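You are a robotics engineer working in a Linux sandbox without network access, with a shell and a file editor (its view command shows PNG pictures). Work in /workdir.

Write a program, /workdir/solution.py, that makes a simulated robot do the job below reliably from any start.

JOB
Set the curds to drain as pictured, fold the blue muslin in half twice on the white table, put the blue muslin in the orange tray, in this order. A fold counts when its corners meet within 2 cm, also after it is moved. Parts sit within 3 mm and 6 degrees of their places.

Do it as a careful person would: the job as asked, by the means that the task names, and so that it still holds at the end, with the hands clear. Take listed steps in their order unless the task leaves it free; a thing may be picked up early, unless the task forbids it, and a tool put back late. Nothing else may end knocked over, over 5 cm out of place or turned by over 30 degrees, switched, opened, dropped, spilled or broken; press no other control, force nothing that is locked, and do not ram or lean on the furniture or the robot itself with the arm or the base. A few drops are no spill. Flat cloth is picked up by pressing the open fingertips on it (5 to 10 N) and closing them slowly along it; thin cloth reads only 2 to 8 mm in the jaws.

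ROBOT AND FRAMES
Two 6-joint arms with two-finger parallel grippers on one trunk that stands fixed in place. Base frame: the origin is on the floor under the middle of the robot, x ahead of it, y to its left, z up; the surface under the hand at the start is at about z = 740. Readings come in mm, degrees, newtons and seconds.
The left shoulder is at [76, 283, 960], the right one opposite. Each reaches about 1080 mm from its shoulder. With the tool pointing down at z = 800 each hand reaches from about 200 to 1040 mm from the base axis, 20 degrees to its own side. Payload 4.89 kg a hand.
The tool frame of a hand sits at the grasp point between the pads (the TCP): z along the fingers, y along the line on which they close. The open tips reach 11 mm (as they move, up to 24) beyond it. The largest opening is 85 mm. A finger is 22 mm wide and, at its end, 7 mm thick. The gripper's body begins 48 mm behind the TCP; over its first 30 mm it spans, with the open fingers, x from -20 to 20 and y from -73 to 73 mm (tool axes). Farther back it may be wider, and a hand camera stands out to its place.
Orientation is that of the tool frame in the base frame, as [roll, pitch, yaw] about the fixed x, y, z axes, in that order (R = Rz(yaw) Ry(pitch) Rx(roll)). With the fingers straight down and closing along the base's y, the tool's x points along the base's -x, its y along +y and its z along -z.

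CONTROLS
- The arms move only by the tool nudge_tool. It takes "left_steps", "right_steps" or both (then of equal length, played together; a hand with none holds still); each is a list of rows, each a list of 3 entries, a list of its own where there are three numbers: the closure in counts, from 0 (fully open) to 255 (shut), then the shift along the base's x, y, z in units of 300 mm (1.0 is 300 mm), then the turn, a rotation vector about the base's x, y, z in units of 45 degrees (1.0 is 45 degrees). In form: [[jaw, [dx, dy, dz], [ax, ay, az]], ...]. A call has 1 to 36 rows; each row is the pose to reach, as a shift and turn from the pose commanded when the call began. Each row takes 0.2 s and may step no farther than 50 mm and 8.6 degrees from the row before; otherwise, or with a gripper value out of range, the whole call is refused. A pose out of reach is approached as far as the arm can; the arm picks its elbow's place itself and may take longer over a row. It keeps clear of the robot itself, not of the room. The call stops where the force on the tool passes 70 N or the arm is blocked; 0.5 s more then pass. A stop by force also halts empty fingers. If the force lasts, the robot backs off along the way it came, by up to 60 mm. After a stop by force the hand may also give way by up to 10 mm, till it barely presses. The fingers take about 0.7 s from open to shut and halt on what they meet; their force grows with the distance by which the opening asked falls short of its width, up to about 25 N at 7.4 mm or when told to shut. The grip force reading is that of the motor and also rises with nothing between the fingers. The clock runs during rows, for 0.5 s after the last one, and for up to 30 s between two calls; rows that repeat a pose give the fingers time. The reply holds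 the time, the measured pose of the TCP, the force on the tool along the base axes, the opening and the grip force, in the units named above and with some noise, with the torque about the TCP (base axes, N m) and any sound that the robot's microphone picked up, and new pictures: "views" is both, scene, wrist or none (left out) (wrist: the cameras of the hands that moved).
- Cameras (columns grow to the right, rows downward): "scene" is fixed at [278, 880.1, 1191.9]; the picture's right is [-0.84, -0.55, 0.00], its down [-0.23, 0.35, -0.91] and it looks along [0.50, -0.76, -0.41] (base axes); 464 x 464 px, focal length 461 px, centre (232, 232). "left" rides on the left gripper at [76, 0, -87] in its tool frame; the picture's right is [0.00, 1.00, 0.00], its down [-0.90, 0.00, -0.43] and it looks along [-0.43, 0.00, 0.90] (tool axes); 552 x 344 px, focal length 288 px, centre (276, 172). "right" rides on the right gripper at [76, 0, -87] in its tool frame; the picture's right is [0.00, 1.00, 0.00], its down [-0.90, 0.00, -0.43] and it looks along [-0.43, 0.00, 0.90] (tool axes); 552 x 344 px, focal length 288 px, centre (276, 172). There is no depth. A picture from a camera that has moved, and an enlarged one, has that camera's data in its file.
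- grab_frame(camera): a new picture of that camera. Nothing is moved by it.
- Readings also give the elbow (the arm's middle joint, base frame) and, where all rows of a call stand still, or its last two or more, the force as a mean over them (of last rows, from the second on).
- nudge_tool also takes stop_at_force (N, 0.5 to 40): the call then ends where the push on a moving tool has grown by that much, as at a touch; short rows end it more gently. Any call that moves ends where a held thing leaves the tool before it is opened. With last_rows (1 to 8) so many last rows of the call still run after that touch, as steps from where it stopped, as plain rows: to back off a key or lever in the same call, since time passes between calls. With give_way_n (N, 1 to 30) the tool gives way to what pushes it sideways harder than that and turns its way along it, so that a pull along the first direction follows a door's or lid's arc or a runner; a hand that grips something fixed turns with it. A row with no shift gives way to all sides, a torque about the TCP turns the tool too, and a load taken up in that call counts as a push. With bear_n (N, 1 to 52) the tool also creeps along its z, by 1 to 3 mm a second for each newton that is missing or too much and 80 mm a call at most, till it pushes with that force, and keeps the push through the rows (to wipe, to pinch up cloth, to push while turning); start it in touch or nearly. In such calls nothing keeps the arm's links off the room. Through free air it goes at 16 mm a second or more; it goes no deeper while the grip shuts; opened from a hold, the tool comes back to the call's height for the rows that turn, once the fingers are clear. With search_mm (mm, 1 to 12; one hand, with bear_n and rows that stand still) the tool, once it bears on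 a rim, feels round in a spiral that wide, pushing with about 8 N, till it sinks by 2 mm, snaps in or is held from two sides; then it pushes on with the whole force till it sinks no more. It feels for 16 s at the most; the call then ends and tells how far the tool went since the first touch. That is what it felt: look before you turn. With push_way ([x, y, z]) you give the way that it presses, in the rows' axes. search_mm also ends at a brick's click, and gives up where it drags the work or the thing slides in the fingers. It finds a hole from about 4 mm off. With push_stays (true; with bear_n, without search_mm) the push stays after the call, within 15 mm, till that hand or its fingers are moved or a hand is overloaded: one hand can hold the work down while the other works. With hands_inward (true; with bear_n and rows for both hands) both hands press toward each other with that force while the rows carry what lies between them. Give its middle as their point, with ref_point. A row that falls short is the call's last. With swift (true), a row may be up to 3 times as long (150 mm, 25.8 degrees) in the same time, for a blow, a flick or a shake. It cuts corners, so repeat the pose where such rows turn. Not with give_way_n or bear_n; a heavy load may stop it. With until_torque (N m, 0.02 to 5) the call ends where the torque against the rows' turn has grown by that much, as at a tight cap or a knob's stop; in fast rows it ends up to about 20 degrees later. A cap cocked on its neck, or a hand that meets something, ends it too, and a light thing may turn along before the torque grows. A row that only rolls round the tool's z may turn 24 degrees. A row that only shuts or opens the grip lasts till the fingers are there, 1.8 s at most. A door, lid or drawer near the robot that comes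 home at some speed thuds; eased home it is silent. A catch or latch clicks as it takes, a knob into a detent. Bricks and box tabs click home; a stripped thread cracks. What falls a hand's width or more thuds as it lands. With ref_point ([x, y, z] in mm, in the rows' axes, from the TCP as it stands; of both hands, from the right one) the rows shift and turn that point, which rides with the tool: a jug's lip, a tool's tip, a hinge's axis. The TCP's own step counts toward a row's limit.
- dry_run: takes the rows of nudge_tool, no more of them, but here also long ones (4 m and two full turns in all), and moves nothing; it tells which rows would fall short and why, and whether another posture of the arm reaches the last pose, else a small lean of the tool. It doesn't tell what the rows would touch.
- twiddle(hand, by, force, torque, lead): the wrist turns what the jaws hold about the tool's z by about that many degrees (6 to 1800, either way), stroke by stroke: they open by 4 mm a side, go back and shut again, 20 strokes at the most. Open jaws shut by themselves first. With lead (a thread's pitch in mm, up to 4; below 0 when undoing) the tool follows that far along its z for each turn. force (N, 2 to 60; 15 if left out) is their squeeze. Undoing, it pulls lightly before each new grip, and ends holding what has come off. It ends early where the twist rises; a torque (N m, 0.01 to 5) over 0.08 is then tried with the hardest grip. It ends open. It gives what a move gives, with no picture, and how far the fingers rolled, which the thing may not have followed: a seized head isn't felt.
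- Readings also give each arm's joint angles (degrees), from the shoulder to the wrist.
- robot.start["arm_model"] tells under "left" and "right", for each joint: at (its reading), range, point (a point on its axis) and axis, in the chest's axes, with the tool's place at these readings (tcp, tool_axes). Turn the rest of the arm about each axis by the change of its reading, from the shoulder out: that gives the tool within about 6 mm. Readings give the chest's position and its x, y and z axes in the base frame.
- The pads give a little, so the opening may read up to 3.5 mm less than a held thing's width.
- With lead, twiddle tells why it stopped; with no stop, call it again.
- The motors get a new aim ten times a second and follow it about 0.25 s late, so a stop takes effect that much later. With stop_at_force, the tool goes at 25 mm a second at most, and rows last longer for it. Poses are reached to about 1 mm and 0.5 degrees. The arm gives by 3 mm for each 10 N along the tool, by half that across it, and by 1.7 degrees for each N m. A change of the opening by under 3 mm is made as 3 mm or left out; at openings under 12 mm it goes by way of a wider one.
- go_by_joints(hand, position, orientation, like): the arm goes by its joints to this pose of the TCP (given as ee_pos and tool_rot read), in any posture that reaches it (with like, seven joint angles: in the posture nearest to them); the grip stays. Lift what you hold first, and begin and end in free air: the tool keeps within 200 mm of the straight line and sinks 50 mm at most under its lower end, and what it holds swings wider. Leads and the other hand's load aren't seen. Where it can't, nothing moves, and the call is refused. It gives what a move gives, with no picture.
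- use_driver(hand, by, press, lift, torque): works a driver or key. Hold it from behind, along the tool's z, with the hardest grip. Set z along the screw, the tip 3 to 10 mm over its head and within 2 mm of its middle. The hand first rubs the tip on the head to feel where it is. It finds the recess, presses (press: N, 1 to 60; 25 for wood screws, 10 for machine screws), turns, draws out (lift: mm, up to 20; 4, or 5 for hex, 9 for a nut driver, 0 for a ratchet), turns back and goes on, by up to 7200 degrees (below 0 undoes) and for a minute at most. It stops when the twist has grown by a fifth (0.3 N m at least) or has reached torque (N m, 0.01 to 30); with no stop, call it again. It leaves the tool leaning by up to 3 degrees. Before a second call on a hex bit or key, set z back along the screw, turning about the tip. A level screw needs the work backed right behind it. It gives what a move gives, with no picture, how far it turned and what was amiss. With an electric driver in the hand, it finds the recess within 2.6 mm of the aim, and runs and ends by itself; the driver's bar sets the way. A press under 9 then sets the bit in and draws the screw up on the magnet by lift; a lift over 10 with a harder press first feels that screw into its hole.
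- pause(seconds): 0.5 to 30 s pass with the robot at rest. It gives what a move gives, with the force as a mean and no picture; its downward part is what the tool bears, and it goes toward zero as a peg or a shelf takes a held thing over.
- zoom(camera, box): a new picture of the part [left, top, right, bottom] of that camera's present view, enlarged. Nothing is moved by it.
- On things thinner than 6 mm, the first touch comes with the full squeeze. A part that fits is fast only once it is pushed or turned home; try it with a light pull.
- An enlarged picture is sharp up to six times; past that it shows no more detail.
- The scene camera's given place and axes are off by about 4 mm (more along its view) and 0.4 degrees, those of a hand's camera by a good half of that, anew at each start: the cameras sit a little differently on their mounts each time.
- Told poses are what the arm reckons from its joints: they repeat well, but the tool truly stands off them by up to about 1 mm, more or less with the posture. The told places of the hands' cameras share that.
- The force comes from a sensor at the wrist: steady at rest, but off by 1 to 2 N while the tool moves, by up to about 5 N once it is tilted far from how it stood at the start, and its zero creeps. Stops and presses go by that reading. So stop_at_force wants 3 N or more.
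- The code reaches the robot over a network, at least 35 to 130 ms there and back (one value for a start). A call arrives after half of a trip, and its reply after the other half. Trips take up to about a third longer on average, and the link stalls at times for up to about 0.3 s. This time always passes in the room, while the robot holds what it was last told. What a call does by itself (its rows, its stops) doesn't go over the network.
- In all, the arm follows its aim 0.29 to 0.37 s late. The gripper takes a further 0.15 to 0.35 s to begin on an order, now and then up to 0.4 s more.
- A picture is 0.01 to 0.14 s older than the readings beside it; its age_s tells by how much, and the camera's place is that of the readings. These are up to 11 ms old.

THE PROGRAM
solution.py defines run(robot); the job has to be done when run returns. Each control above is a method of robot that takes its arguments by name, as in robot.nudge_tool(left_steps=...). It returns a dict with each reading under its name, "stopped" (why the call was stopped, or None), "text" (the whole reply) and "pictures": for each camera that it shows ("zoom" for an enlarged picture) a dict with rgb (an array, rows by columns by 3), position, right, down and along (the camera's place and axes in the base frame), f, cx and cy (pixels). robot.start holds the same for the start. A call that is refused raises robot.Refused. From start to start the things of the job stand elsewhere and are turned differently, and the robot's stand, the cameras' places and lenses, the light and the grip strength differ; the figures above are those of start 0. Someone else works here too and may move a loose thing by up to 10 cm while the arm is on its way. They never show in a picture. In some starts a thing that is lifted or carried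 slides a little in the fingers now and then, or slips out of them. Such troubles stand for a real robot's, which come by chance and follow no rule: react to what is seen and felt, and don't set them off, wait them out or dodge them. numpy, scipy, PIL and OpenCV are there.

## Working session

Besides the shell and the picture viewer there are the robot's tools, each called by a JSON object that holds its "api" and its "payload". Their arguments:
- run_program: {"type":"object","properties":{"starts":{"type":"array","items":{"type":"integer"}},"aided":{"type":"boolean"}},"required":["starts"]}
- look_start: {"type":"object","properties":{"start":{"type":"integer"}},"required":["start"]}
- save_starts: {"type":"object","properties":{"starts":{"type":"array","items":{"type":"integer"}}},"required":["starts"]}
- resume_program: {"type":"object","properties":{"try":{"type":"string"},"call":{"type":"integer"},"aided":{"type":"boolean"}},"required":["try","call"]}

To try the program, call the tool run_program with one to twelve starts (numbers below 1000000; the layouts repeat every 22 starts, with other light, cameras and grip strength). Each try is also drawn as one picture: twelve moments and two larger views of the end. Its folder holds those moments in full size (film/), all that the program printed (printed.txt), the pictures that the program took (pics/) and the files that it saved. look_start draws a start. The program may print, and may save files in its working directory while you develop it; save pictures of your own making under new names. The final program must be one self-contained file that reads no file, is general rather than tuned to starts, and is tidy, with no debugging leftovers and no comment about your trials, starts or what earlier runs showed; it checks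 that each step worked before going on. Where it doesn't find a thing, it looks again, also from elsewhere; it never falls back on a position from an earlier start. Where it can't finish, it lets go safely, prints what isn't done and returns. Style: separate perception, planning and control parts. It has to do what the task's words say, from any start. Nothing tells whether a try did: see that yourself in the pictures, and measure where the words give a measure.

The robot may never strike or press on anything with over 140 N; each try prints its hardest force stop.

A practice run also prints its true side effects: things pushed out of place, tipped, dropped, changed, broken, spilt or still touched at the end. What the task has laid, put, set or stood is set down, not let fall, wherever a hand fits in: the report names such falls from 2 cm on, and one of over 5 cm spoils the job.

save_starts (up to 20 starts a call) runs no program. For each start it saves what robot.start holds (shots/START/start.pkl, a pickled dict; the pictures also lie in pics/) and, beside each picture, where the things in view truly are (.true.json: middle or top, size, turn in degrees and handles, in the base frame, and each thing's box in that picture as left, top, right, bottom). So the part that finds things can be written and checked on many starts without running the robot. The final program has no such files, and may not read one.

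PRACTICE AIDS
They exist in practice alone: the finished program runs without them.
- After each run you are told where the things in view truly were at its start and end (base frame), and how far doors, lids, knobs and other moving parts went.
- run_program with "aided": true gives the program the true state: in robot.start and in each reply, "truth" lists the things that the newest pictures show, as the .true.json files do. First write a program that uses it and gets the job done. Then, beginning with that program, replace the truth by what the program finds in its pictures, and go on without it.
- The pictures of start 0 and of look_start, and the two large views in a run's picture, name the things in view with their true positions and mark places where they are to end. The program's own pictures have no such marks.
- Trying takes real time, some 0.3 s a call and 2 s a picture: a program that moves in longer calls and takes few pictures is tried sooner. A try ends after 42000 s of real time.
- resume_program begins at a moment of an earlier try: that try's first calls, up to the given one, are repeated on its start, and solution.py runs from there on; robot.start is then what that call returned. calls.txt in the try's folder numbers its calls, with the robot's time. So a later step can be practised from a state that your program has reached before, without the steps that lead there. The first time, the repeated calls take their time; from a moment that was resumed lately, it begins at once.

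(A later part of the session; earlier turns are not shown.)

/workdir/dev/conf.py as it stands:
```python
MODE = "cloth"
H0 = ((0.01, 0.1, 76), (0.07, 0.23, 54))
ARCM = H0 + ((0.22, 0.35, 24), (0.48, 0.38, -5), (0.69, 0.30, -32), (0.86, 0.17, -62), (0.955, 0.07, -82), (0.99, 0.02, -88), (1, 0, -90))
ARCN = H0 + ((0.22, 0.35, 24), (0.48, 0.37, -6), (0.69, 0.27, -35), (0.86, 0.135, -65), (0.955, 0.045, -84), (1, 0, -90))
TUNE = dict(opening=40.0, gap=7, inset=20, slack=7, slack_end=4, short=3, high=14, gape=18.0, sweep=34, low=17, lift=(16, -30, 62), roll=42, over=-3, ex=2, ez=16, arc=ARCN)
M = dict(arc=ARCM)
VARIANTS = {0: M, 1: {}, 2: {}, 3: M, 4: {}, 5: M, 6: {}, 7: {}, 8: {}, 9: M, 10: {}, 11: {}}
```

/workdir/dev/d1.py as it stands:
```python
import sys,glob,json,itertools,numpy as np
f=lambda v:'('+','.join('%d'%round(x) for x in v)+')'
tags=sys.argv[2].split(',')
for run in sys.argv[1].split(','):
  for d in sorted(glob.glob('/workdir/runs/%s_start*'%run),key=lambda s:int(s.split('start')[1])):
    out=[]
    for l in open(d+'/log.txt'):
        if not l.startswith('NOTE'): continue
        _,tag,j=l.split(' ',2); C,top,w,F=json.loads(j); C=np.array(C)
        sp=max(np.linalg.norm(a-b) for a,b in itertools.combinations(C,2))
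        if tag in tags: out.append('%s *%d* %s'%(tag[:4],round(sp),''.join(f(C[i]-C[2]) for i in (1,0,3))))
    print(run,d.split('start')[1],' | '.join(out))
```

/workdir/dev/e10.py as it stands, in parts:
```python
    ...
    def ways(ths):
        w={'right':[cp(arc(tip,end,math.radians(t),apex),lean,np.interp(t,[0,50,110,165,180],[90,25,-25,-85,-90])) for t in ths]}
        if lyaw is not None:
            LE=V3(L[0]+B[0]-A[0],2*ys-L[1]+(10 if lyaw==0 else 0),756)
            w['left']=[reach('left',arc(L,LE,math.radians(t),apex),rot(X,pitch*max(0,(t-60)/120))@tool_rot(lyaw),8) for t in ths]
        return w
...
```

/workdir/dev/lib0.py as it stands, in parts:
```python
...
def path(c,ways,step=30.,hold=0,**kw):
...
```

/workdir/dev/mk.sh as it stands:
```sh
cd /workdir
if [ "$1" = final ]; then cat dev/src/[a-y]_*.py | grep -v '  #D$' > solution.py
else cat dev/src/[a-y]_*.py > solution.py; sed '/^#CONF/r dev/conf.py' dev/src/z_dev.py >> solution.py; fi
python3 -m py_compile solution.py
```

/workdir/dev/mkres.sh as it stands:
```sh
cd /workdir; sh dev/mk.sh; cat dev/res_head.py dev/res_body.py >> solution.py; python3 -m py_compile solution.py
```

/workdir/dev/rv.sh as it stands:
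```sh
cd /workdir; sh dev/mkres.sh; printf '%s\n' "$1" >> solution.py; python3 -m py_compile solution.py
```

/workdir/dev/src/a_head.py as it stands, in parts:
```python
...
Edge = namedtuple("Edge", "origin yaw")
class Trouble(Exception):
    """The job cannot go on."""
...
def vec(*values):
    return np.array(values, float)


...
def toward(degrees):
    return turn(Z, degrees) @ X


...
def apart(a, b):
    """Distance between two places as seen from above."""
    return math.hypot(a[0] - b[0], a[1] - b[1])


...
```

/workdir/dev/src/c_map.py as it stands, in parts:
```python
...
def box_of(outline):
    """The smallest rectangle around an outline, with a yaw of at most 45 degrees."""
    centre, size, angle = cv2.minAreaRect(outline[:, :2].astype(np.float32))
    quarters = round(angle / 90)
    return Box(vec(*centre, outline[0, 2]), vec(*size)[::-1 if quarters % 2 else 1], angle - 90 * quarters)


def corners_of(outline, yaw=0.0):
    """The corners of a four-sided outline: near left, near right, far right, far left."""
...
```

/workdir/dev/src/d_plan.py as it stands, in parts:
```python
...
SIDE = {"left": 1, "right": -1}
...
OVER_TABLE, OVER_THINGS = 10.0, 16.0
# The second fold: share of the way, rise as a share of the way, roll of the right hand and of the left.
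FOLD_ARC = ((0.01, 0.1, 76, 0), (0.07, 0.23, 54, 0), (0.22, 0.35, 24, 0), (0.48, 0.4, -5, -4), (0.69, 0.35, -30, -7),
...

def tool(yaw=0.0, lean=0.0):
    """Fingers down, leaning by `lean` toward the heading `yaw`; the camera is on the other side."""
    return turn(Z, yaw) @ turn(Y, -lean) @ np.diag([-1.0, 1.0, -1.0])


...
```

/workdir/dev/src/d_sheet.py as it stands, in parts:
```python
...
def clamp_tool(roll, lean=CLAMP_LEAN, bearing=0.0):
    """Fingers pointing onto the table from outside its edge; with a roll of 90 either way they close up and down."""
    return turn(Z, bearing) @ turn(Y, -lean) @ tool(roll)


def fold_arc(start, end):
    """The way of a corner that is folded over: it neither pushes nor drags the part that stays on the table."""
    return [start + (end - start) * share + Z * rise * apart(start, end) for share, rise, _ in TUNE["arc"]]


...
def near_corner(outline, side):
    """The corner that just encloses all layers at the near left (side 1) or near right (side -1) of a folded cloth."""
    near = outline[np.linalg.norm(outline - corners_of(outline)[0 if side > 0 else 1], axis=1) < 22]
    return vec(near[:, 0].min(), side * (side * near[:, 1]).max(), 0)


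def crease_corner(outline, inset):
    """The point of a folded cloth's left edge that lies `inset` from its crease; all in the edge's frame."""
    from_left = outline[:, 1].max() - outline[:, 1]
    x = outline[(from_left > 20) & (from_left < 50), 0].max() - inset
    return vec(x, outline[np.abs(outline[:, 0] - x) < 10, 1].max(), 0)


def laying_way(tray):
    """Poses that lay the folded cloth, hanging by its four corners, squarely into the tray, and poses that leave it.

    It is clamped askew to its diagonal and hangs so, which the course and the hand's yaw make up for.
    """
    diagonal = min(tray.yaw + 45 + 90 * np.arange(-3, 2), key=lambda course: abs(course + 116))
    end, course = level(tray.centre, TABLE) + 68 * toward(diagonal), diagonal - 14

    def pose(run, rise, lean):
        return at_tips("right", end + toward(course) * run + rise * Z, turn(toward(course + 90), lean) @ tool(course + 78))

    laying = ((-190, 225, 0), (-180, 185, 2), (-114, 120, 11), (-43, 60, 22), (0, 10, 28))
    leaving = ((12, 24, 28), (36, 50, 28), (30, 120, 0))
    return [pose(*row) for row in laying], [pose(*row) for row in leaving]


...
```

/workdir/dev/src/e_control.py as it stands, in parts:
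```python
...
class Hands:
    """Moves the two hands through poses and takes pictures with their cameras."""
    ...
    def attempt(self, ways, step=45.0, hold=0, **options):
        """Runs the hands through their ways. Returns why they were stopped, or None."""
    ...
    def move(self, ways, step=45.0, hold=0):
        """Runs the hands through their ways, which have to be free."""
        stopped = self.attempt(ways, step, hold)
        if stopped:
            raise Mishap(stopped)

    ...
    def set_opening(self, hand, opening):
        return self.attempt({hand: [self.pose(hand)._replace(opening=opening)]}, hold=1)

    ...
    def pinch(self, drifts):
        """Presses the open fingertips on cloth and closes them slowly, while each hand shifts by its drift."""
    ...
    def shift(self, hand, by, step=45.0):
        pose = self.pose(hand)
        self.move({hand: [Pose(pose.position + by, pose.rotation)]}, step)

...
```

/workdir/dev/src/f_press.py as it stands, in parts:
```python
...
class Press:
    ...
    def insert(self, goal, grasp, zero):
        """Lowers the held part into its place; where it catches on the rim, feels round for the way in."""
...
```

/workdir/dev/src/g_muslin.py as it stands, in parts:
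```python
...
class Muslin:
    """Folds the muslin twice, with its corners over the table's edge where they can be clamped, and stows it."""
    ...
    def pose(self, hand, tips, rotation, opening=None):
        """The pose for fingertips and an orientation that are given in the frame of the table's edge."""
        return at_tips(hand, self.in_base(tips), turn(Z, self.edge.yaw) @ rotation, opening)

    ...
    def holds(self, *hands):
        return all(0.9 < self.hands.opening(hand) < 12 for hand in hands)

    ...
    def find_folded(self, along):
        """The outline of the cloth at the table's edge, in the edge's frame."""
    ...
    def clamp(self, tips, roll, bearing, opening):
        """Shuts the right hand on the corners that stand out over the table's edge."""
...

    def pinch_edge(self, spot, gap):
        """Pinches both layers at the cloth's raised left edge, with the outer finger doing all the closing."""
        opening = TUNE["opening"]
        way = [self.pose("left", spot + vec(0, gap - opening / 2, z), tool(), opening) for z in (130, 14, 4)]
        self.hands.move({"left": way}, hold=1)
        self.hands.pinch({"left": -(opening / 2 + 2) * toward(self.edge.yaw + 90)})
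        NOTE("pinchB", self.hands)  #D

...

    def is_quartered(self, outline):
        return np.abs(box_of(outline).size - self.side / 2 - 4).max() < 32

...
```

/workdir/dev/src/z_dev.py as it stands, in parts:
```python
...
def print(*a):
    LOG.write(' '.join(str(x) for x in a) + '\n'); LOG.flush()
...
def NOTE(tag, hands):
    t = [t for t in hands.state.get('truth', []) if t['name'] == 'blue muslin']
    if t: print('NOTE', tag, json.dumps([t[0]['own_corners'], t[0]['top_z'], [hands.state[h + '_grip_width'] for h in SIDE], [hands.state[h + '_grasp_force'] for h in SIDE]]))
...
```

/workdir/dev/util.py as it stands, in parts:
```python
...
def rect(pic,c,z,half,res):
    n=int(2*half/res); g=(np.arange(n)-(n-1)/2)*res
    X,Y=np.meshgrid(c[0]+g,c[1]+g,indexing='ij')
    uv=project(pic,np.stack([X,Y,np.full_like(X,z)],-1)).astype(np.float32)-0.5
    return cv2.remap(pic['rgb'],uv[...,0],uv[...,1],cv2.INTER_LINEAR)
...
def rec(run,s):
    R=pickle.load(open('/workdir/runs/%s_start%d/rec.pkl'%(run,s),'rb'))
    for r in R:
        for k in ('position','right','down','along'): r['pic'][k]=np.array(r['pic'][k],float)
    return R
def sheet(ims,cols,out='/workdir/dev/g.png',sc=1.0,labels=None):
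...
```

```bash
cd /workdir && cp -r dev/src dev/src_033 && python3 - <<'E'
p='dev/src/d_plan.py'; s=open(p).read()
a=s.index('# The second fold: share'); b=s.index('def tool(')
s=s[:a]+'''# The second fold: share of the way, rise as a share of the way, and roll of the right hand.
FOLD_ARC = ((0.01, 0.1, 42), (0.07, 0.23, 54), (0.22, 0.35, 24), (0.48, 0.37, -6), (0.69, 0.27, -35),
            (0.86, 0.135, -65), (0.955, 0.045, -84), (1, 0, -90))
# For that fold: where the corner is clamped and the edge is pinched, and the ways of the two hands' fingertips.
Flip = namedtuple("Flip", "corner spot corner_way crease_way")
EDGE_OPENING, EDGE_GAP = 40.0, 7.0


'''+s[b:]
open(p,'w').write(s)
p='dev/src/d_sheet.py'; s=open(p).read()
s=s.replace('''    """The way of a corner that is folded over: it neither pushes nor drags the part that stays on the table."""
    return [start + (end - start) * share + Z * rise * apart(start, end) for share, rise, _ in TUNE["arc"]]''','''    """The way of a corner that is folded over; it comes down early, so that the inner layer gets no slack."""
    return [start + (end - start) * share + Z * rise * apart(start, end) for share, rise, _ in FOLD_ARC]''')
s=s.replace('''def laying_way(tray):''','''def plan_flip(outline):
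    """How the left end of a folded cloth is laid on its right end; all in the edge's frame.

    The corner is raised first, so that the cloth's edge rides up between the fingers that pinch it by the crease.
    """
    near_left, near_right = near_corner(outline, 1), near_corner(outline, -1)

    def opposite(point):
        return vec(point[0] + near_right[0] - near_left[0], near_left[1] + near_right[1] - point[1], 0)

    corner, spot = vec(-3, near_left[1] - 16, 1), crease_corner(outline, 20)
    crease = spot - (EDGE_OPENING - EDGE_GAP) * Y
    corner_way = [corner + vec(16, -30, 62)] + fold_arc(corner, opposite(corner) + vec(2, -4, 16))[1:]
    return Flip(corner, spot, corner_way, fold_arc(crease - 7 * X, opposite(crease) + vec(-4, 3, 14)))


def laying_way(tray):''')
open(p,'w').write(s)
p='dev/src/g_muslin.py'; s=open(p).read()
a=s.index('    def pinch_edge('); b=s.index('    def is_quartered(')
s=s[:a]+'''    def lift_end(self, spot, ways):
        """Pinches both layers at the raised left edge, the outer finger doing all the closing, and starts on the ways."""
        hands = self.hands
        for gap in (EDGE_GAP, EDGE_GAP - 3, EDGE_GAP + 3):
            hands.move({"right": ways["right"][:1]}, 25.0)
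            above = spot + (gap - EDGE_OPENING / 2) * Y
            hands.move({"left": [self.pose("left", above + z * Z, tool(), EDGE_OPENING) for z in (130, 14, 4)]}, hold=1)
            hands.pinch({"left": -(EDGE_OPENING / 2 + 2) * toward(self.edge.yaw + 90)})
            NOTE("pinchB", hands)  #D
            if self.holds("left"):
                hands.attempt(ways, 22.0, hold=2)
            if self.holds("left"):
                return
            print("Trying again: the muslin's crease is not in the hand")
            hands.set_opening("left", 30.0)
            hands.shift("left", 30 * Z)
        raise Trouble("the muslin's crease could not be pinched up")

    def lay_end(self, ways):
        """Follows the ways to their end. The corner alone draws the cloth on if the crease slips out."""
        hands = self.hands
        if hands.attempt(ways, 22.0, hold=1):
            if not self.holds("right"):
                raise Trouble("the muslin's corner left the fingers")
            print("LOST")  #D
            passed = sum(pose.position[1] > hands.pose("right").position[1] for pose in ways["right"][:-1])
            hands.move({hand: way[passed:] for hand, way in ways.items()}, 22.0, hold=1)

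    def release_end(self, corner, crease):
        """Lets the crease go and strokes it flat, then draws the clamp off the corner."""
        hands, swept = self.hands, crease + vec(4, -34, 3)
        hands.set_opening("left", 18.0)
        hands.move({"left": [self.pose("left", tips, tool()) for tips in (swept, swept + 45 * Z)]}, 15.0)
        hands.move({"left": [self.pose("left", vec(70, corner[1] + 160, 190), tool(), 85.0)]}, 35.0)
        hands.set_opening("right", 16.0)
        NOTE("open", hands)  #D
        hands.move({"right": [self.pose("right", corner + vec(x, 0, z), clamp_tool(-90), opening)
                              for x, z, opening in ((-15, -2, None), (-50, -4, None), (-58, -14, 45.0))]}, 25.0)

    def fold_again(self):
        """Takes the left end of the folded cloth in both hands and lays it on the right end."""
        hands, flip = self.hands, plan_flip(self.outline)
        left = [self.pose("left", tips, tool()) for tips in flip.crease_way]
        right = [self.pose("right", tips, clamp_tool(roll)) for tips, (_, _, roll) in zip(flip.corner_way, FOLD_ARC)]
        hands.move({"right": [self.pose("right", flip.corner + vec(-50, 0, 40), clamp_tool(90), 50.0)]}, 40.0)
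        self.clamp(flip.corner, 90, 0, 50.0)
        NOTE("clampA", hands)  #D
        self.lift_end(flip.spot, {"left": left[:3], "right": right[:3]})
        self.lay_end({"left": left[3:], "right": right[3:]})
        NOTE("arc", hands)  #D
        self.release_end(flip.corner_way[-1], flip.crease_way[-1])
        self.outline = self.find_folded(flip.corner_way[-1][1] + 88)
        NOTE("fold2", hands)  #D
        print("FOLD2", corners_of(self.outline)[:, :2].ravel(), box_of(self.outline))  #D
        if not self.is_quartered(self.outline):
            raise Trouble("the second fold came out askew")

'''+s[b:]
open(p,'w').write(s)
E
printf 'MODE = "cloth"\nTUNE = {}\nVARIANTS = {}\n' > dev/conf.py
grep FLAT runs/033_start8/log.txt
cat > dev/res_head.py <<'E'
def _run(robot):
    hands = Hands(robot); m = Muslin(hands); m.edge = Edge(vec(*EDGE[:3]), EDGE[3]); m.side = 293.0
    hands.asked = {h: 0.0 for h in SIDE}
    C = np.array([[-15.9, 37.0, 0], [-17.5, -271.1, 0], [130.9, -275.9, 0], [131.9, 24.6, 0]])
    m.outline = np.vstack([np.linspace(C[i], C[(i + 1) % 4], 200) for i in range(4)])
    BODY(hands, m)
E
cat > dev/res_body.py <<'E'
def BODY(hands, self):
    flip = plan_flip(self.outline)
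    left = [self.pose("left", tips, tool()) for tips in flip.crease_way]
    right = [self.pose("right", tips, clamp_tool(roll)) for tips, (_, _, roll) in zip(flip.corner_way, FOLD_ARC)]
    if DROP:
        hands.move({"left": left[2:DROP], "right": right[2:DROP]}, 22.0); hands.set_opening("left", 20.0)
        here = hands.pose("left"); hands.shift("left", 15 * Z); hands.set_opening("left", 0.0)
        self.lay_end({"left": left[DROP:], "right": right[DROP:]})
    else: self.lay_end({"left": left[5:], "right": right[5:]})
    NOTE("arc", hands)
    self.release_end(flip.corner_way[-1], flip.crease_way[-1])
    self.outline = self.find_folded(flip.corner_way[-1][1] + 88)
    NOTE("fold2", hands); print("FOLD2", corners_of(self.outline)[:, :2].ravel(), box_of(self.outline))
E
```

```text
FLAT Edge(origin=array([601.1,   0. , 740. ]), yaw=0.3412232521746305) {'left': array([232.5,  21.7,   0. ]), 'right': array([ 227.1, -270.3,    0. ])}
```

```bash
cd /workdir && sh dev/rv.sh 'EDGE=(601.1,0,740,0.341); DROP=0'
```

```text
(no output)
```

{"api": "resume_program", "payload": {"try": "runs/033_start8", "call": 46, "aided": true}}

```text
start 8: the program ran to its end; ended at 95 s after 8 calls; force stops 0; side effects: none; picture: runs/034_start8/film.png
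truly, at the start (base frame, mm): green curd mould middle [840.0, 215.0, 770.0], turned -90.0 degrees; stemmed follower middle [771.0, 309.0, 770.0], turned -79.0 degrees; ring weight middle [791.0, 405.0, 750.0], turned -107.0 degrees; yellow curd mould middle [938.0, 185.0, 770.0], turned -110.0 degrees; stemmed follower middle [854.0, 304.0, 770.0], turned -89.0 degrees; ring weight middle [855.0, 388.0, 750.0], turned -91.0 degrees; red curd mould middle [752.0, 208.0, 770.0], turned -106.0 degrees; stemmed follower middle [962.0, 296.0, 770.0], turned -91.0 degrees; ring weight middle [929.0, 385.0, 750.0], turned -115.0 degrees; pressing bar middle [666.0, 274.0, 746.0], turned -93.0 degrees; blue muslin middle [836.0, -121.0, 740.0], its own corners [[681.0, 38.0, 741.0], [678.0, -265.0, 741.0], [982.0, -273.0, 741.0], [984.0, 29.0, 742.0]], 100% lying open; white table top [950.0, -70.0, 740.0], turned -90.0 degrees; cloth tray top [786.0, -426.0, 744.0], turned -103.0 degrees; old wedge middle [717.0, 764.0, 752.0], turned 10.0 degrees
truly, at the end (base frame, mm): green curd mould middle [840.0, 215.0, 770.0], turned -90.0 degrees; stemmed follower middle [771.0, 309.0, 770.0], turned -79.0 degrees; ring weight middle [791.0, 405.0, 750.0], turned -107.0 degrees; yellow curd mould middle [938.0, 185.0, 770.0], turned -110.0 degrees; stemmed follower middle [854.0, 304.0, 770.0], turned -89.0 degrees; ring weight middle [855.0, 388.0, 750.0], turned -91.0 degrees; red curd mould middle [752.0, 208.0, 770.0], turned -106.0 degrees; stemmed follower middle [962.0, 296.0, 770.0], turned -91.0 degrees; ring weight middle [929.0, 385.0, 750.0], turned -115.0 degrees; pressing bar middle [666.0, 274.0, 746.0], turned -93.0 degrees; blue muslin middle [652.0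, -195.0, 744.0], its own corners [[586.0, -274.0, 738.0], [587.0, -273.0, 737.0], [587.0, -278.0, 736.0], [590.0, -267.0, 745.0]], 28% lying open; white table top [950.0, -70.0, 740.0], turned -90.0 degrees; cloth tray top [786.0, -426.0, 744.0], turned -103.0 degrees; orange tray middle [786.0, -426.0, 755.0], turned -103.0 degrees
```

```bash
cd /workdir && sh dev/rv.sh 'EDGE=(601.1,0,740,0.341); DROP=3'
```

```text
(no output)
```

{"api": "resume_program", "payload": {"try": "runs/033_start8", "call": 45, "aided": true}}

```text
start 8: the program ran to its end; ended at 99 s after 12 calls; force stops 0; side effects: none; picture: runs/035_start8/film.png
truly, at the start (base frame, mm): green curd mould middle [840.0, 215.0, 770.0], turned -90.0 degrees; stemmed follower middle [771.0, 309.0, 770.0], turned -79.0 degrees; ring weight middle [791.0, 405.0, 750.0], turned -107.0 degrees; yellow curd mould middle [938.0, 185.0, 770.0], turned -110.0 degrees; stemmed follower middle [854.0, 304.0, 770.0], turned -89.0 degrees; ring weight middle [855.0, 388.0, 750.0], turned -91.0 degrees; red curd mould middle [752.0, 208.0, 770.0], turned -106.0 degrees; stemmed follower middle [962.0, 296.0, 770.0], turned -91.0 degrees; ring weight middle [929.0, 385.0, 750.0], turned -115.0 degrees; pressing bar middle [666.0, 274.0, 746.0], turned -93.0 degrees; blue muslin middle [836.0, -121.0, 740.0], its own corners [[681.0, 38.0, 741.0], [678.0, -265.0, 741.0], [982.0, -273.0, 741.0], [984.0, 29.0, 742.0]], 100% lying open; white table top [950.0, -70.0, 740.0], turned -90.0 degrees; cloth tray top [786.0, -426.0, 744.0], turned -103.0 degrees; old wedge middle [717.0, 764.0, 752.0], turned 10.0 degrees
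truly, at the end (base frame, mm): green curd mould middle [840.0, 215.0, 770.0], turned -90.0 degrees; stemmed follower middle [771.0, 309.0, 770.0], turned -79.0 degrees; ring weight middle [791.0, 405.0, 750.0], turned -107.0 degrees; yellow curd mould middle [938.0, 185.0, 770.0], turned -110.0 degrees; stemmed follower middle [854.0, 304.0, 770.0], turned -89.0 degrees; ring weight middle [855.0, 388.0, 750.0], turned -91.0 degrees; red curd mould middle [752.0, 208.0, 770.0], turned -106.0 degrees; stemmed follower middle [962.0, 296.0, 770.0], turned -91.0 degrees; ring weight middle [929.0, 385.0, 750.0], turned -115.0 degrees; pressing bar middle [666.0, 274.0, 746.0], turned -93.0 degrees; blue muslin middle [628.0, -200.0, 743.0], its own corners [[591.0, -280.0, 739.0], [595.0, -309.0, 740.0], [596.0, -311.0, 740.0], [595.0, -274.0, 744.0]], 28% lying open; white table top [950.0, -70.0, 740.0], turned -90.0 degrees; cloth tray top [786.0, -426.0, 744.0], turned -103.0 degrees; orange tray middle [786.0, -426.0, 755.0], turned -103.0 degrees
```

```bash
cd /workdir; python3 dev/d1.py 034,035 arc,fold2; grep FOLD2 runs/03[45]_start8/log.txt; python3 - <<'E'
import sys; sys.path.insert(0,'/workdir/dev')
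from util import *
ims=[]
for run in ('034','035'):
    q=[r for r in rec(run,8) if r['tag']=='folded']
    ims.append(rect(q[-1]['pic'],(660,-180),748,140,0.8))
sheet(ims,2)
E
```

```text
034 8 arc *25* (-1,5,4)(4,7,24)(8,7,23) | fold *15* (0,5,1)(-1,4,2)(3,11,9)
035 8 arc *45* (-1,3,1)(-5,39,21)(-1,40,20) | fold *37* (-1,2,0)(-5,31,-1)(-1,37,4)
runs/034_start8/log.txt:FOLD2 [ -36.4 -128.2  -19.4 -273.   128.7 -266.1  121.  -117.3] Box(centre=array([  47.1, -196.1,    0. ]), size=array([164.5, 154.6]), yaw=3.473090171813965)
runs/035_start8/log.txt:FOLD2 [ -51.3 -165.1  -12.6 -306.1  125.8 -255.2   64.  -106.8] Box(centre=array([  29.6, -204.4,    0. ]), size=array([152.4, 166.6]), yaw=20.657718658447266)
```

View /workdir/dev/g.png

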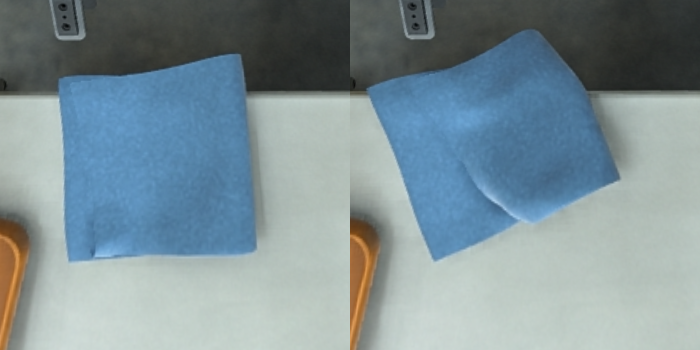

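```bash
cd /workdir && python3 - <<'E'
p='dev/src/g_muslin.py'; s=open(p).read()
s=s.replace('''{"left": left[:3], "right": right[:3]}''','''{"left": left[:4], "right": right[:4]}''').replace('''{"left": left[3:], "right": right[3:]}''','''{"left": left[4:], "right": right[4:]}''')
s=s.replace('''            hands.set_opening("left", 30.0)
            hands.shift("left", 30 * Z)
        raise''','''            hands.set_opening("left", 30.0)
            hands.shift("left", 50 * Z)
        raise''')
open(p,'w').write(s)
E
cat dev/src/c_held.py dev/src/f_press.py | grep -v '  #D$'
```

```text
def arc(radius, height, first, last, along=0.0):
    """Points of a level circle and their tangents; 0 degrees is the side that faces the hand's camera."""
    angles = np.radians(np.linspace(first, last, max(6, round(radius * abs(last - first) / 130))))
    spokes = np.stack([np.cos(angles), np.sin(angles), 0 * angles], 1)
    return np.hstack([spokes * radius + vec(along, 0, height), np.cross(Z, spokes)])


def line(start, end, count):
    return np.hstack([np.linspace(start, end, count), np.tile(unit(np.subtract(end, start)), (count, 1))])


def held_edges(kind):
    """The edges of a part that the hand's camera sees while it is held, with x toward the camera."""
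    if kind == "follower":
        edges = [arc(25, 0, -75, 75), arc(25, 5, 75, 135), arc(25, 5, -135, -75), arc(6.5, 58.5, 120, 240)]
    elif kind == "weight":
        edges = [arc(21, 20, -170, 180), arc(21, 0, -70, 70), arc(8.25, 20, -170, 180), arc(7.25, 19, -170, 180)]
    elif kind == "bar":
        edges = [line((100, y, 12), (-50, y, 12), 24) for y in (-15, 15)]
        edges += [arc(7.5, 12, first, first + 170, along) for along in (0, PITCH) for first in (0, 180)]
    else:
        edges = [arc(29, 60, 85, 275), arc(26, 58.5, -60, 60), arc(26, 44, 130, 230), arc(29, 0, -60, 60)]
        edges += [line((11, y, 3), (11, y, 27), 10) for y in (-26.8, 26.8)]
    return np.vstack(edges)


def measure_held(view, kind, foot, frame):
    """How a held part sits in the fingers, and how well that fits the picture (1 at best).
    If it sat as meant, it would stand at `foot`, with the rows of `frame` as its axes.
    The result is its shift away from the camera, its shift up, and its tilt about the closing axis."""
    pads = KINDS[kind].pads * Z
    edges = held_edges(kind)
    unhidden = (np.abs(edges[:, 1]) < view.opening / 2 + 1.5) | view.shows(view.project(foot + edges[:, :3] @ frame))
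    edges = edges[unhidden]
    image = np.log(view.rgb + 25) if kind != "follower" else np.dstack([view.mask("dark")] * 2) * 0.5
    size = vec(*view.rgb.shape[1::-1])

    def slopes(blur):
        smooth = cv2.GaussianBlur(image, (0, 0), blur)
        du, dv = (cv2.Sobel(smooth, -1, *order) * blur for order in ((1, 0), (0, 1)))
        return [(a * b).mean(2) for a, b in ((du, du), (du, dv), (dv, dv))]

    def scores(seats, tensor):
        tilts = Rotation.from_rotvec(-seats[:, 2:] * Y, degrees=True).as_matrix().transpose(0, 2, 1)
        points = foot + ((edges[:, :3] - pads) @ tilts + pads + (seats[:, 1:2] * Z - seats[:, :1] * X)[:, None]) @ frame
        pixels = view.project(points)
        run = view.project(points + edges[:, 3:] @ tilts @ frame) - pixels
        tu, tv = np.moveaxis(run / np.linalg.norm(run, axis=-1, keepdims=True), -1, 0)
        uu, uv, vv = (view.sample(part, pixels) for part in tensor)
        across = np.maximum(uu * tv * tv - 2 * uv * tu * tv + vv * tu * tu, 0)
        strength = np.maximum(np.sqrt(across) - 2 * np.sqrt(np.maximum(uu + vv - across, 0)), 0)
        inside = np.all((pixels > 1) & (pixels < size - 1), axis=-1)
        match = (inside * strength / (strength + 0.35)).sum(1) / np.maximum(inside.sum(1), 0.85 * len(edges))
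        return match - np.abs(seats) @ vec(0.008, 0.003, 0.008)

    def grid(*ticks):
        return np.stack(np.meshgrid(*ticks), -1).reshape(-1, 3)

    seats = grid(np.arange(-12, 12.1, 1.5), np.arange(-21, 4.6, 1.5), np.arange(-18, 18.1, 3))
    seats = seats[np.argsort(-scores(seats, slopes(2.2)))[:12]]
    fine = slopes(1.0)
    for step in (0.75, 0.4, 0.2):
        near = np.arange(-2, 3) * step
        seats = np.unique((seats[:, None] + grid(near, near, 2 * near)).reshape(-1, 3).round(3), axis=0)
        score = scores(seats, fine)
        seats = seats[np.argsort(-score)[:12]]
    return seats[0], score.max()


def shows_in_place(view, part):
    """Whether the view shows the part sitting at its place in the press."""
    foot, spokes = part.foot, circle(24)
    far = spokes[spokes @ unit(level(foot - view.origin, 0)) > 0.3]
    along = toward(part.direction)
    if part.kind == "follower":
        marks = [("dark", foot + far * 19 + 5 * Z, True), ("dark", foot + spokes * 2.5 + 59 * Z, True)]
    elif part.kind == "weight":
        marks = [("pale", foot + spokes * 16 + 20 * Z, True), ("shade", foot + spokes * 2.5 + 28 * Z, True)]
    elif part.kind == "bar":
        strip = np.array([along * x + np.cross(Z, along) * y for x in (-65, -45, -25, 45, 65) for y in (-11, 11)])
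        stems = np.array([along * PITCH * k + Z * z for k in (-1, 0, 1) for z in (25, 32, 39)])
        marks = [("wood", foot + strip + 12 * Z, True), ("shade", foot + stems, True)]
    else:
        colour = KINDS[part.kind].outline.colour
        marks = [(colour, foot + spokes * 27 + 60 * Z, True), (colour, foot + far * 32.5 + 60 * Z, False)]
    for colour, points, wanted in marks:
        pixels = view.project(points)
        pixels = pixels[view.shows(pixels)]
        if len(pixels) < 3 or np.mean((view.sample(view.mask(colour), pixels) > 0.5) == wanted) < 0.7:
            return False
    return True


# ------------------------------------------------------- the job: curd press

def hull(shape, foot):
    rim = foot + circle(8) * (shape.radius + 5)
    return np.vstack([rim + shape.low * Z, rim + shape.high * Z])


class Press:
    """Builds the curd press with the left hand: moulds, followers, bar, weights."""

    VIEWPOINTS = ((vec(780, 400, 1035), -90), (vec(780, 230, 1035), -90), (vec(780, 250, 1035), 90))
    OTHER_VIEWPOINTS = ((vec(780, 60, 1035), 90), (vec(660, 250, 1035), 0), (vec(780, 100, 1035), -90))
    AREA = (vec(830, 250, TABLE), 290.0)

    def __init__(self, hands):
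        self.hands = hands
        self.rings = {}
        self.loose = []
        self.placed = []

    def view_from(self, position, rotation):
        self.hands.travel("left", Pose(position, rotation, 85.0), 895.0)
        return self.hands.look("left")

    def survey(self, viewpoints):
        return [self.view_from(position, tool(yaw)) for position, yaw in viewpoints]

    def close_up(self, view, shape, foot):
        """An enlarged view of a shape and the exact place of its foot (None if it does not fit)."""
        close = self.hands.enlarge("left", view, hull(shape, foot))
        return close, refine_round(close, shape, foot)

    def locate_rings(self, views):
        """Finds the plate's rings and, by seeing them from three sides, the camera's true place."""
        more = (self.view_from(position, tool(yaw)) for position, yaw in self.OTHER_VIEWPOINTS)
        rough = next(filter(None, (find_plate(view, *self.AREA) for view in itertools.chain(views, more))), None)
        if not rough:
            raise Trouble("the plate with the rings was not found")
        middle = np.mean(list(rough.values()), axis=0)
        sightings = []
        for yaw, back, z in ((90, -15, 900), (0, 45, 930), (-90, -15, 900)):
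            view = self.view_from(level(middle - toward(yaw) * back, z), tool(yaw))
            for colour in COLOURS:
                for foot, _ in find_round([view], RING[colour], rough[colour], 12, 1.5, 0.3)[:1]:
                    close, foot = self.close_up(view, RING[colour], foot)
                    if foot is not None:
                        sightings.append((close, colour, foot))
        self.hands.mount["left"], self.rings = calibrate(sightings)

    def take_stock(self, views):
        for view in views:
            view.remount(self.hands.mount["left"])
        self.loose = [part for kind in KINDS for part in find_parts(views, kind, *self.AREA)
                      if all(apart(part.foot, other.foot) > 45 for other in self.placed)]

    def goals(self):
        """Every part's place, in the order of the leaflet."""
        row = sorted(self.rings.values(), key=lambda ring: -ring[0])
        places = [(colour + " mould", self.rings[colour]) for colour in COLOURS]
        places += [("follower", ring) for ring in row] + [("bar", row[1])] + [("weight", ring) for ring in row]
        return [Part(kind, level(ring, KINDS[kind].seat), heading(row[0] - row[2])) for kind, ring in places]

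    def posts(self, but):
        rings = sorted(self.rings.values(), key=lambda ring: ring[0])
        plate = [Post(ring, 34.0, TABLE + 20) for ring in rings]
        plate += [Post(place, 44.0, TABLE + 8) for place in np.linspace(rings[0], rings[2], 9)]
        return plate + [post for part in self.loose + self.placed if part is not but for post in posts_of(part)]

    def sharpen(self, view, part):
        """The part with its exact place, or None."""
        if part.kind != "bar":
            foot = self.close_up(view, KINDS[part.kind].outline, part.foot)[1]
            return None if foot is None else part._replace(foot=foot)
        holes = [self.close_up(view, BAR_HOLE, part.foot + toward(part.direction) * PITCH * k)[1] for k in (-1, 0, 1)]
        if any(hole is None for hole in holes):
            return None
        return Part("bar", holes[1], heading(holes[2] - holes[0]))

    def sight(self, goal):
        """Goes over the loose part that is nearest to the goal and measures it from there."""
        stock = [part for part in self.loose if part.kind == goal.kind]
        if not stock:
            raise Mishap(f"no {goal.kind} is in sight")
        known = min(stock, key=lambda part: apart(part.foot, goal.foot))
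        grasp = choose_grasp(known, goal, self.posts(known))
        rise = HOVER + (35 if goal.kind == "bar" else 0)
        view = self.view_from(*Hold.meant(goal.kind, grasp.lean).pose_for(known.foot + rise * Z, grasp.pick_yaw)[:2])
        seen = [part for part in find_parts([view], goal.kind, known.foot, 20, 1.5) if apart(part.foot, known.foot) < 12]
        part = self.sharpen(view, seen[0]) if seen else None
        if part is None:
            raise Mishap(f"the {goal.kind} is not where it was")
        self.loose = [part if other is known else other for other in self.loose]
        return part, choose_grasp(part, goal, self.posts(part)) if goal.kind == "bar" else grasp

    def holds(self, kind):
        return abs(self.hands.opening("left") - KINDS[kind].width + 0.5) < 3.5

    def seat_in_hand(self, kind, meant):
        """How the part sits in the fingers, as `measure_held` tells it."""
        if not self.holds(kind):
            raise Mishap(f"the {kind} is not in the fingers")
        view = self.hands.look("left")
        foot, frame = meant.part_at(self.hands.pose("left"))
        if kind != "bar":
            view = self.hands.enlarge("left", view, foot + held_edges(kind)[:, :3] * 1.25 @ frame - 10 * frame[2])
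        seat, match = measure_held(view, kind, foot, frame)
        return seat if match > 0.25 else None

    def take(self, part, grasp):
        """Grips the part where it stands. Returns what the camera reads for a part that sits as meant."""
        hands, spec, meant = self.hands, KINDS[part.kind], Hold.meant(part.kind, grasp.lean)
        pick = meant.pose_for(part.foot, grasp.pick_yaw, spec.width + 2 * FINGER_GAP)
        hands.move({"left": [pick._replace(position=pick.position + rise * Z) for rise in (70, 35)]})
        if hands.attempt({"left": [pick]}, 5.0, stop_at_force=6) and hands.pose("left").position[2] > pick.position[2] + 4:
            raise Mishap(f"the fingers met something on their way to the {part.kind}")
        hands.set_opening("left", spec.width - 10)
        seat = self.seat_in_hand(part.kind, meant)
        return seat if seat is not None and np.all(np.abs(seat) < vec(3, 4.5, 3)) else np.zeros(3)

    def lower(self, hold, foot, yaw):
        """Lowers the held part till it rests. Returns how high its foot then is over `foot`."""
        self.hands.attempt({"left": [hold.pose_for(foot - 14 * Z, yaw)]}, 2.2, stop_at_force=8)
        return hold.part_at(self.hands.pose("left"))[0][2] - foot[2]

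    def insert(self, goal, grasp, zero):
        """Lowers the held part into its place; where it catches on the rim, feels round for the way in."""
        hands, kind, yaw = self.hands, goal.kind, grasp.place_yaw
        meant, entry = Hold.meant(kind, grasp.lean), KINDS[kind].entry
        hold = meant
        for attempt in range(3):
            seat = self.seat_in_hand(kind, meant)
            if seat is not None:
                seat = seat - zero
                hold = meant.slid(kind, seat * (np.abs(seat) > (vec(1.5, 0, 3) if attempt == 0 else vec(0, 0, 2))))
            hands.move({"left": [hold.pose_for(level(goal.foot, entry + 7), yaw)]}, 20.0, hold=1)
            height = self.lower(hold, goal.foot, yaw)
            if height > 4.5 and attempt > 0 and self.holds(kind):
                hands.attempt({"left": [hands.pose("left")]}, hold=2, bear_n=9, search_mm=5, push_way=[0, 0, -1])
                height = self.lower(hold, level(hold.part_at(hands.pose("left"))[0], goal.foot[2]), yaw)
            if not self.holds(kind):
                raise Mishap(f"the {kind} left the fingers")
            if abs(height) <= 4.5:
                return
            hands.shift("left", (entry + 14 - goal.foot[2] - height) * Z, 10.0)
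        raise Mishap(f"the {kind} does not go into its place")

    def let_go(self, kind):
        hands = self.hands
        hands.set_opening("left", max(KINDS[kind].width, hands.opening("left")) + 8)
        here = hands.pose("left")
        clear = here.position + 60 * Z
        back = clear + 50 * Z - 25 * toward(yaw_of(here.rotation))
        hands.move({"left": [Pose(clear, here.rotation), Pose(back, here.rotation, 85.0)]}, 35.0, hold=1)

    def put_back(self, part, grasp):
        """Returns a held part to the spot that it was taken from."""
        hold = Hold.meant(part.kind, grasp.lean)
        foot, yaws = hold.part_at(self.hands.pose("left"))[0], (yaw_of(self.hands.pose("left").rotation), grasp.pick_yaw)
        self.hands.attempt({"left": carry_way(part.kind, hold, foot, part.foot + 22 * Z, yaws, self.posts(part))}, 30.0)
        self.lower(hold, part.foot, grasp.pick_yaw)

    def is_filled(self, goal):
        for yaw, lean in ((0, 12), (-45, 12)):
            view = self.view_from(*Hold.meant(goal.kind, lean).pose_for(goal.foot + 110 * Z - 25 * toward(yaw), yaw)[:2])
            if shows_in_place(view, goal):
                return True
        return False

    def transfer(self, goal):
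        """One try at bringing a part to its place."""
        part, grasp = self.sight(goal)
        try:
            zero = self.take(part, grasp)
            above = level(goal.foot, KINDS[goal.kind].entry + OVER_THINGS)
            way = carry_way(goal.kind, Hold.meant(goal.kind, grasp.lean), part.foot, above, grasp[:2], self.posts(part))
            self.hands.move({"left": way}, 30.0, hold=1)
            self.insert(goal, grasp, zero)
        except Mishap:
            if self.holds(goal.kind):
                self.put_back(part, grasp)
            raise
        finally:
            self.let_go(goal.kind)
        view = self.hands.look("left")
        if not shows_in_place(view, goal):
            raise Mishap(f"the {goal.kind} does not show in its place")
        self.loose = [other for other in self.loose if other is not part]

    def fill(self, goal):
        for attempt in range(6):
            try:
                self.transfer(goal)
                self.placed.append(goal)
                return
            except Mishap as mishap:
                print(f"Trying again: {mishap}")
            filled = self.is_filled(goal)
            if filled:
                self.placed.append(goal)
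            self.take_stock(self.survey(self.VIEWPOINTS + (self.OTHER_VIEWPOINTS if attempt > 0 else ())))
            if filled:
                return
        raise Trouble(f"a {goal.kind} could not be put in its place")

    def build(self):
        views = self.survey(self.VIEWPOINTS)
        self.locate_rings(views)
        self.take_stock(views)
        for goal in self.goals():
            self.fill(goal)
```

```bash
cd /workdir && ls runs/033_start8 && sh dev/mk.sh final && grep -n "TUNE\|NOTE\|KEEP\|#D\|MODE\|ZOOM\|GLANCE" solution.py; wc solution.py; python3 -m pyflakes solution.py 2>&1 | head; awk 'length>130' solution.py | wc -l; cp solution.py dev/final_036.py
```

```text
calls.txt
film
film.png
log.txt
pics
printed.txt
rec.pkl
solution.py
 1312  8102 65749 solution.py
python3.13: No module named pyflakes
0
```

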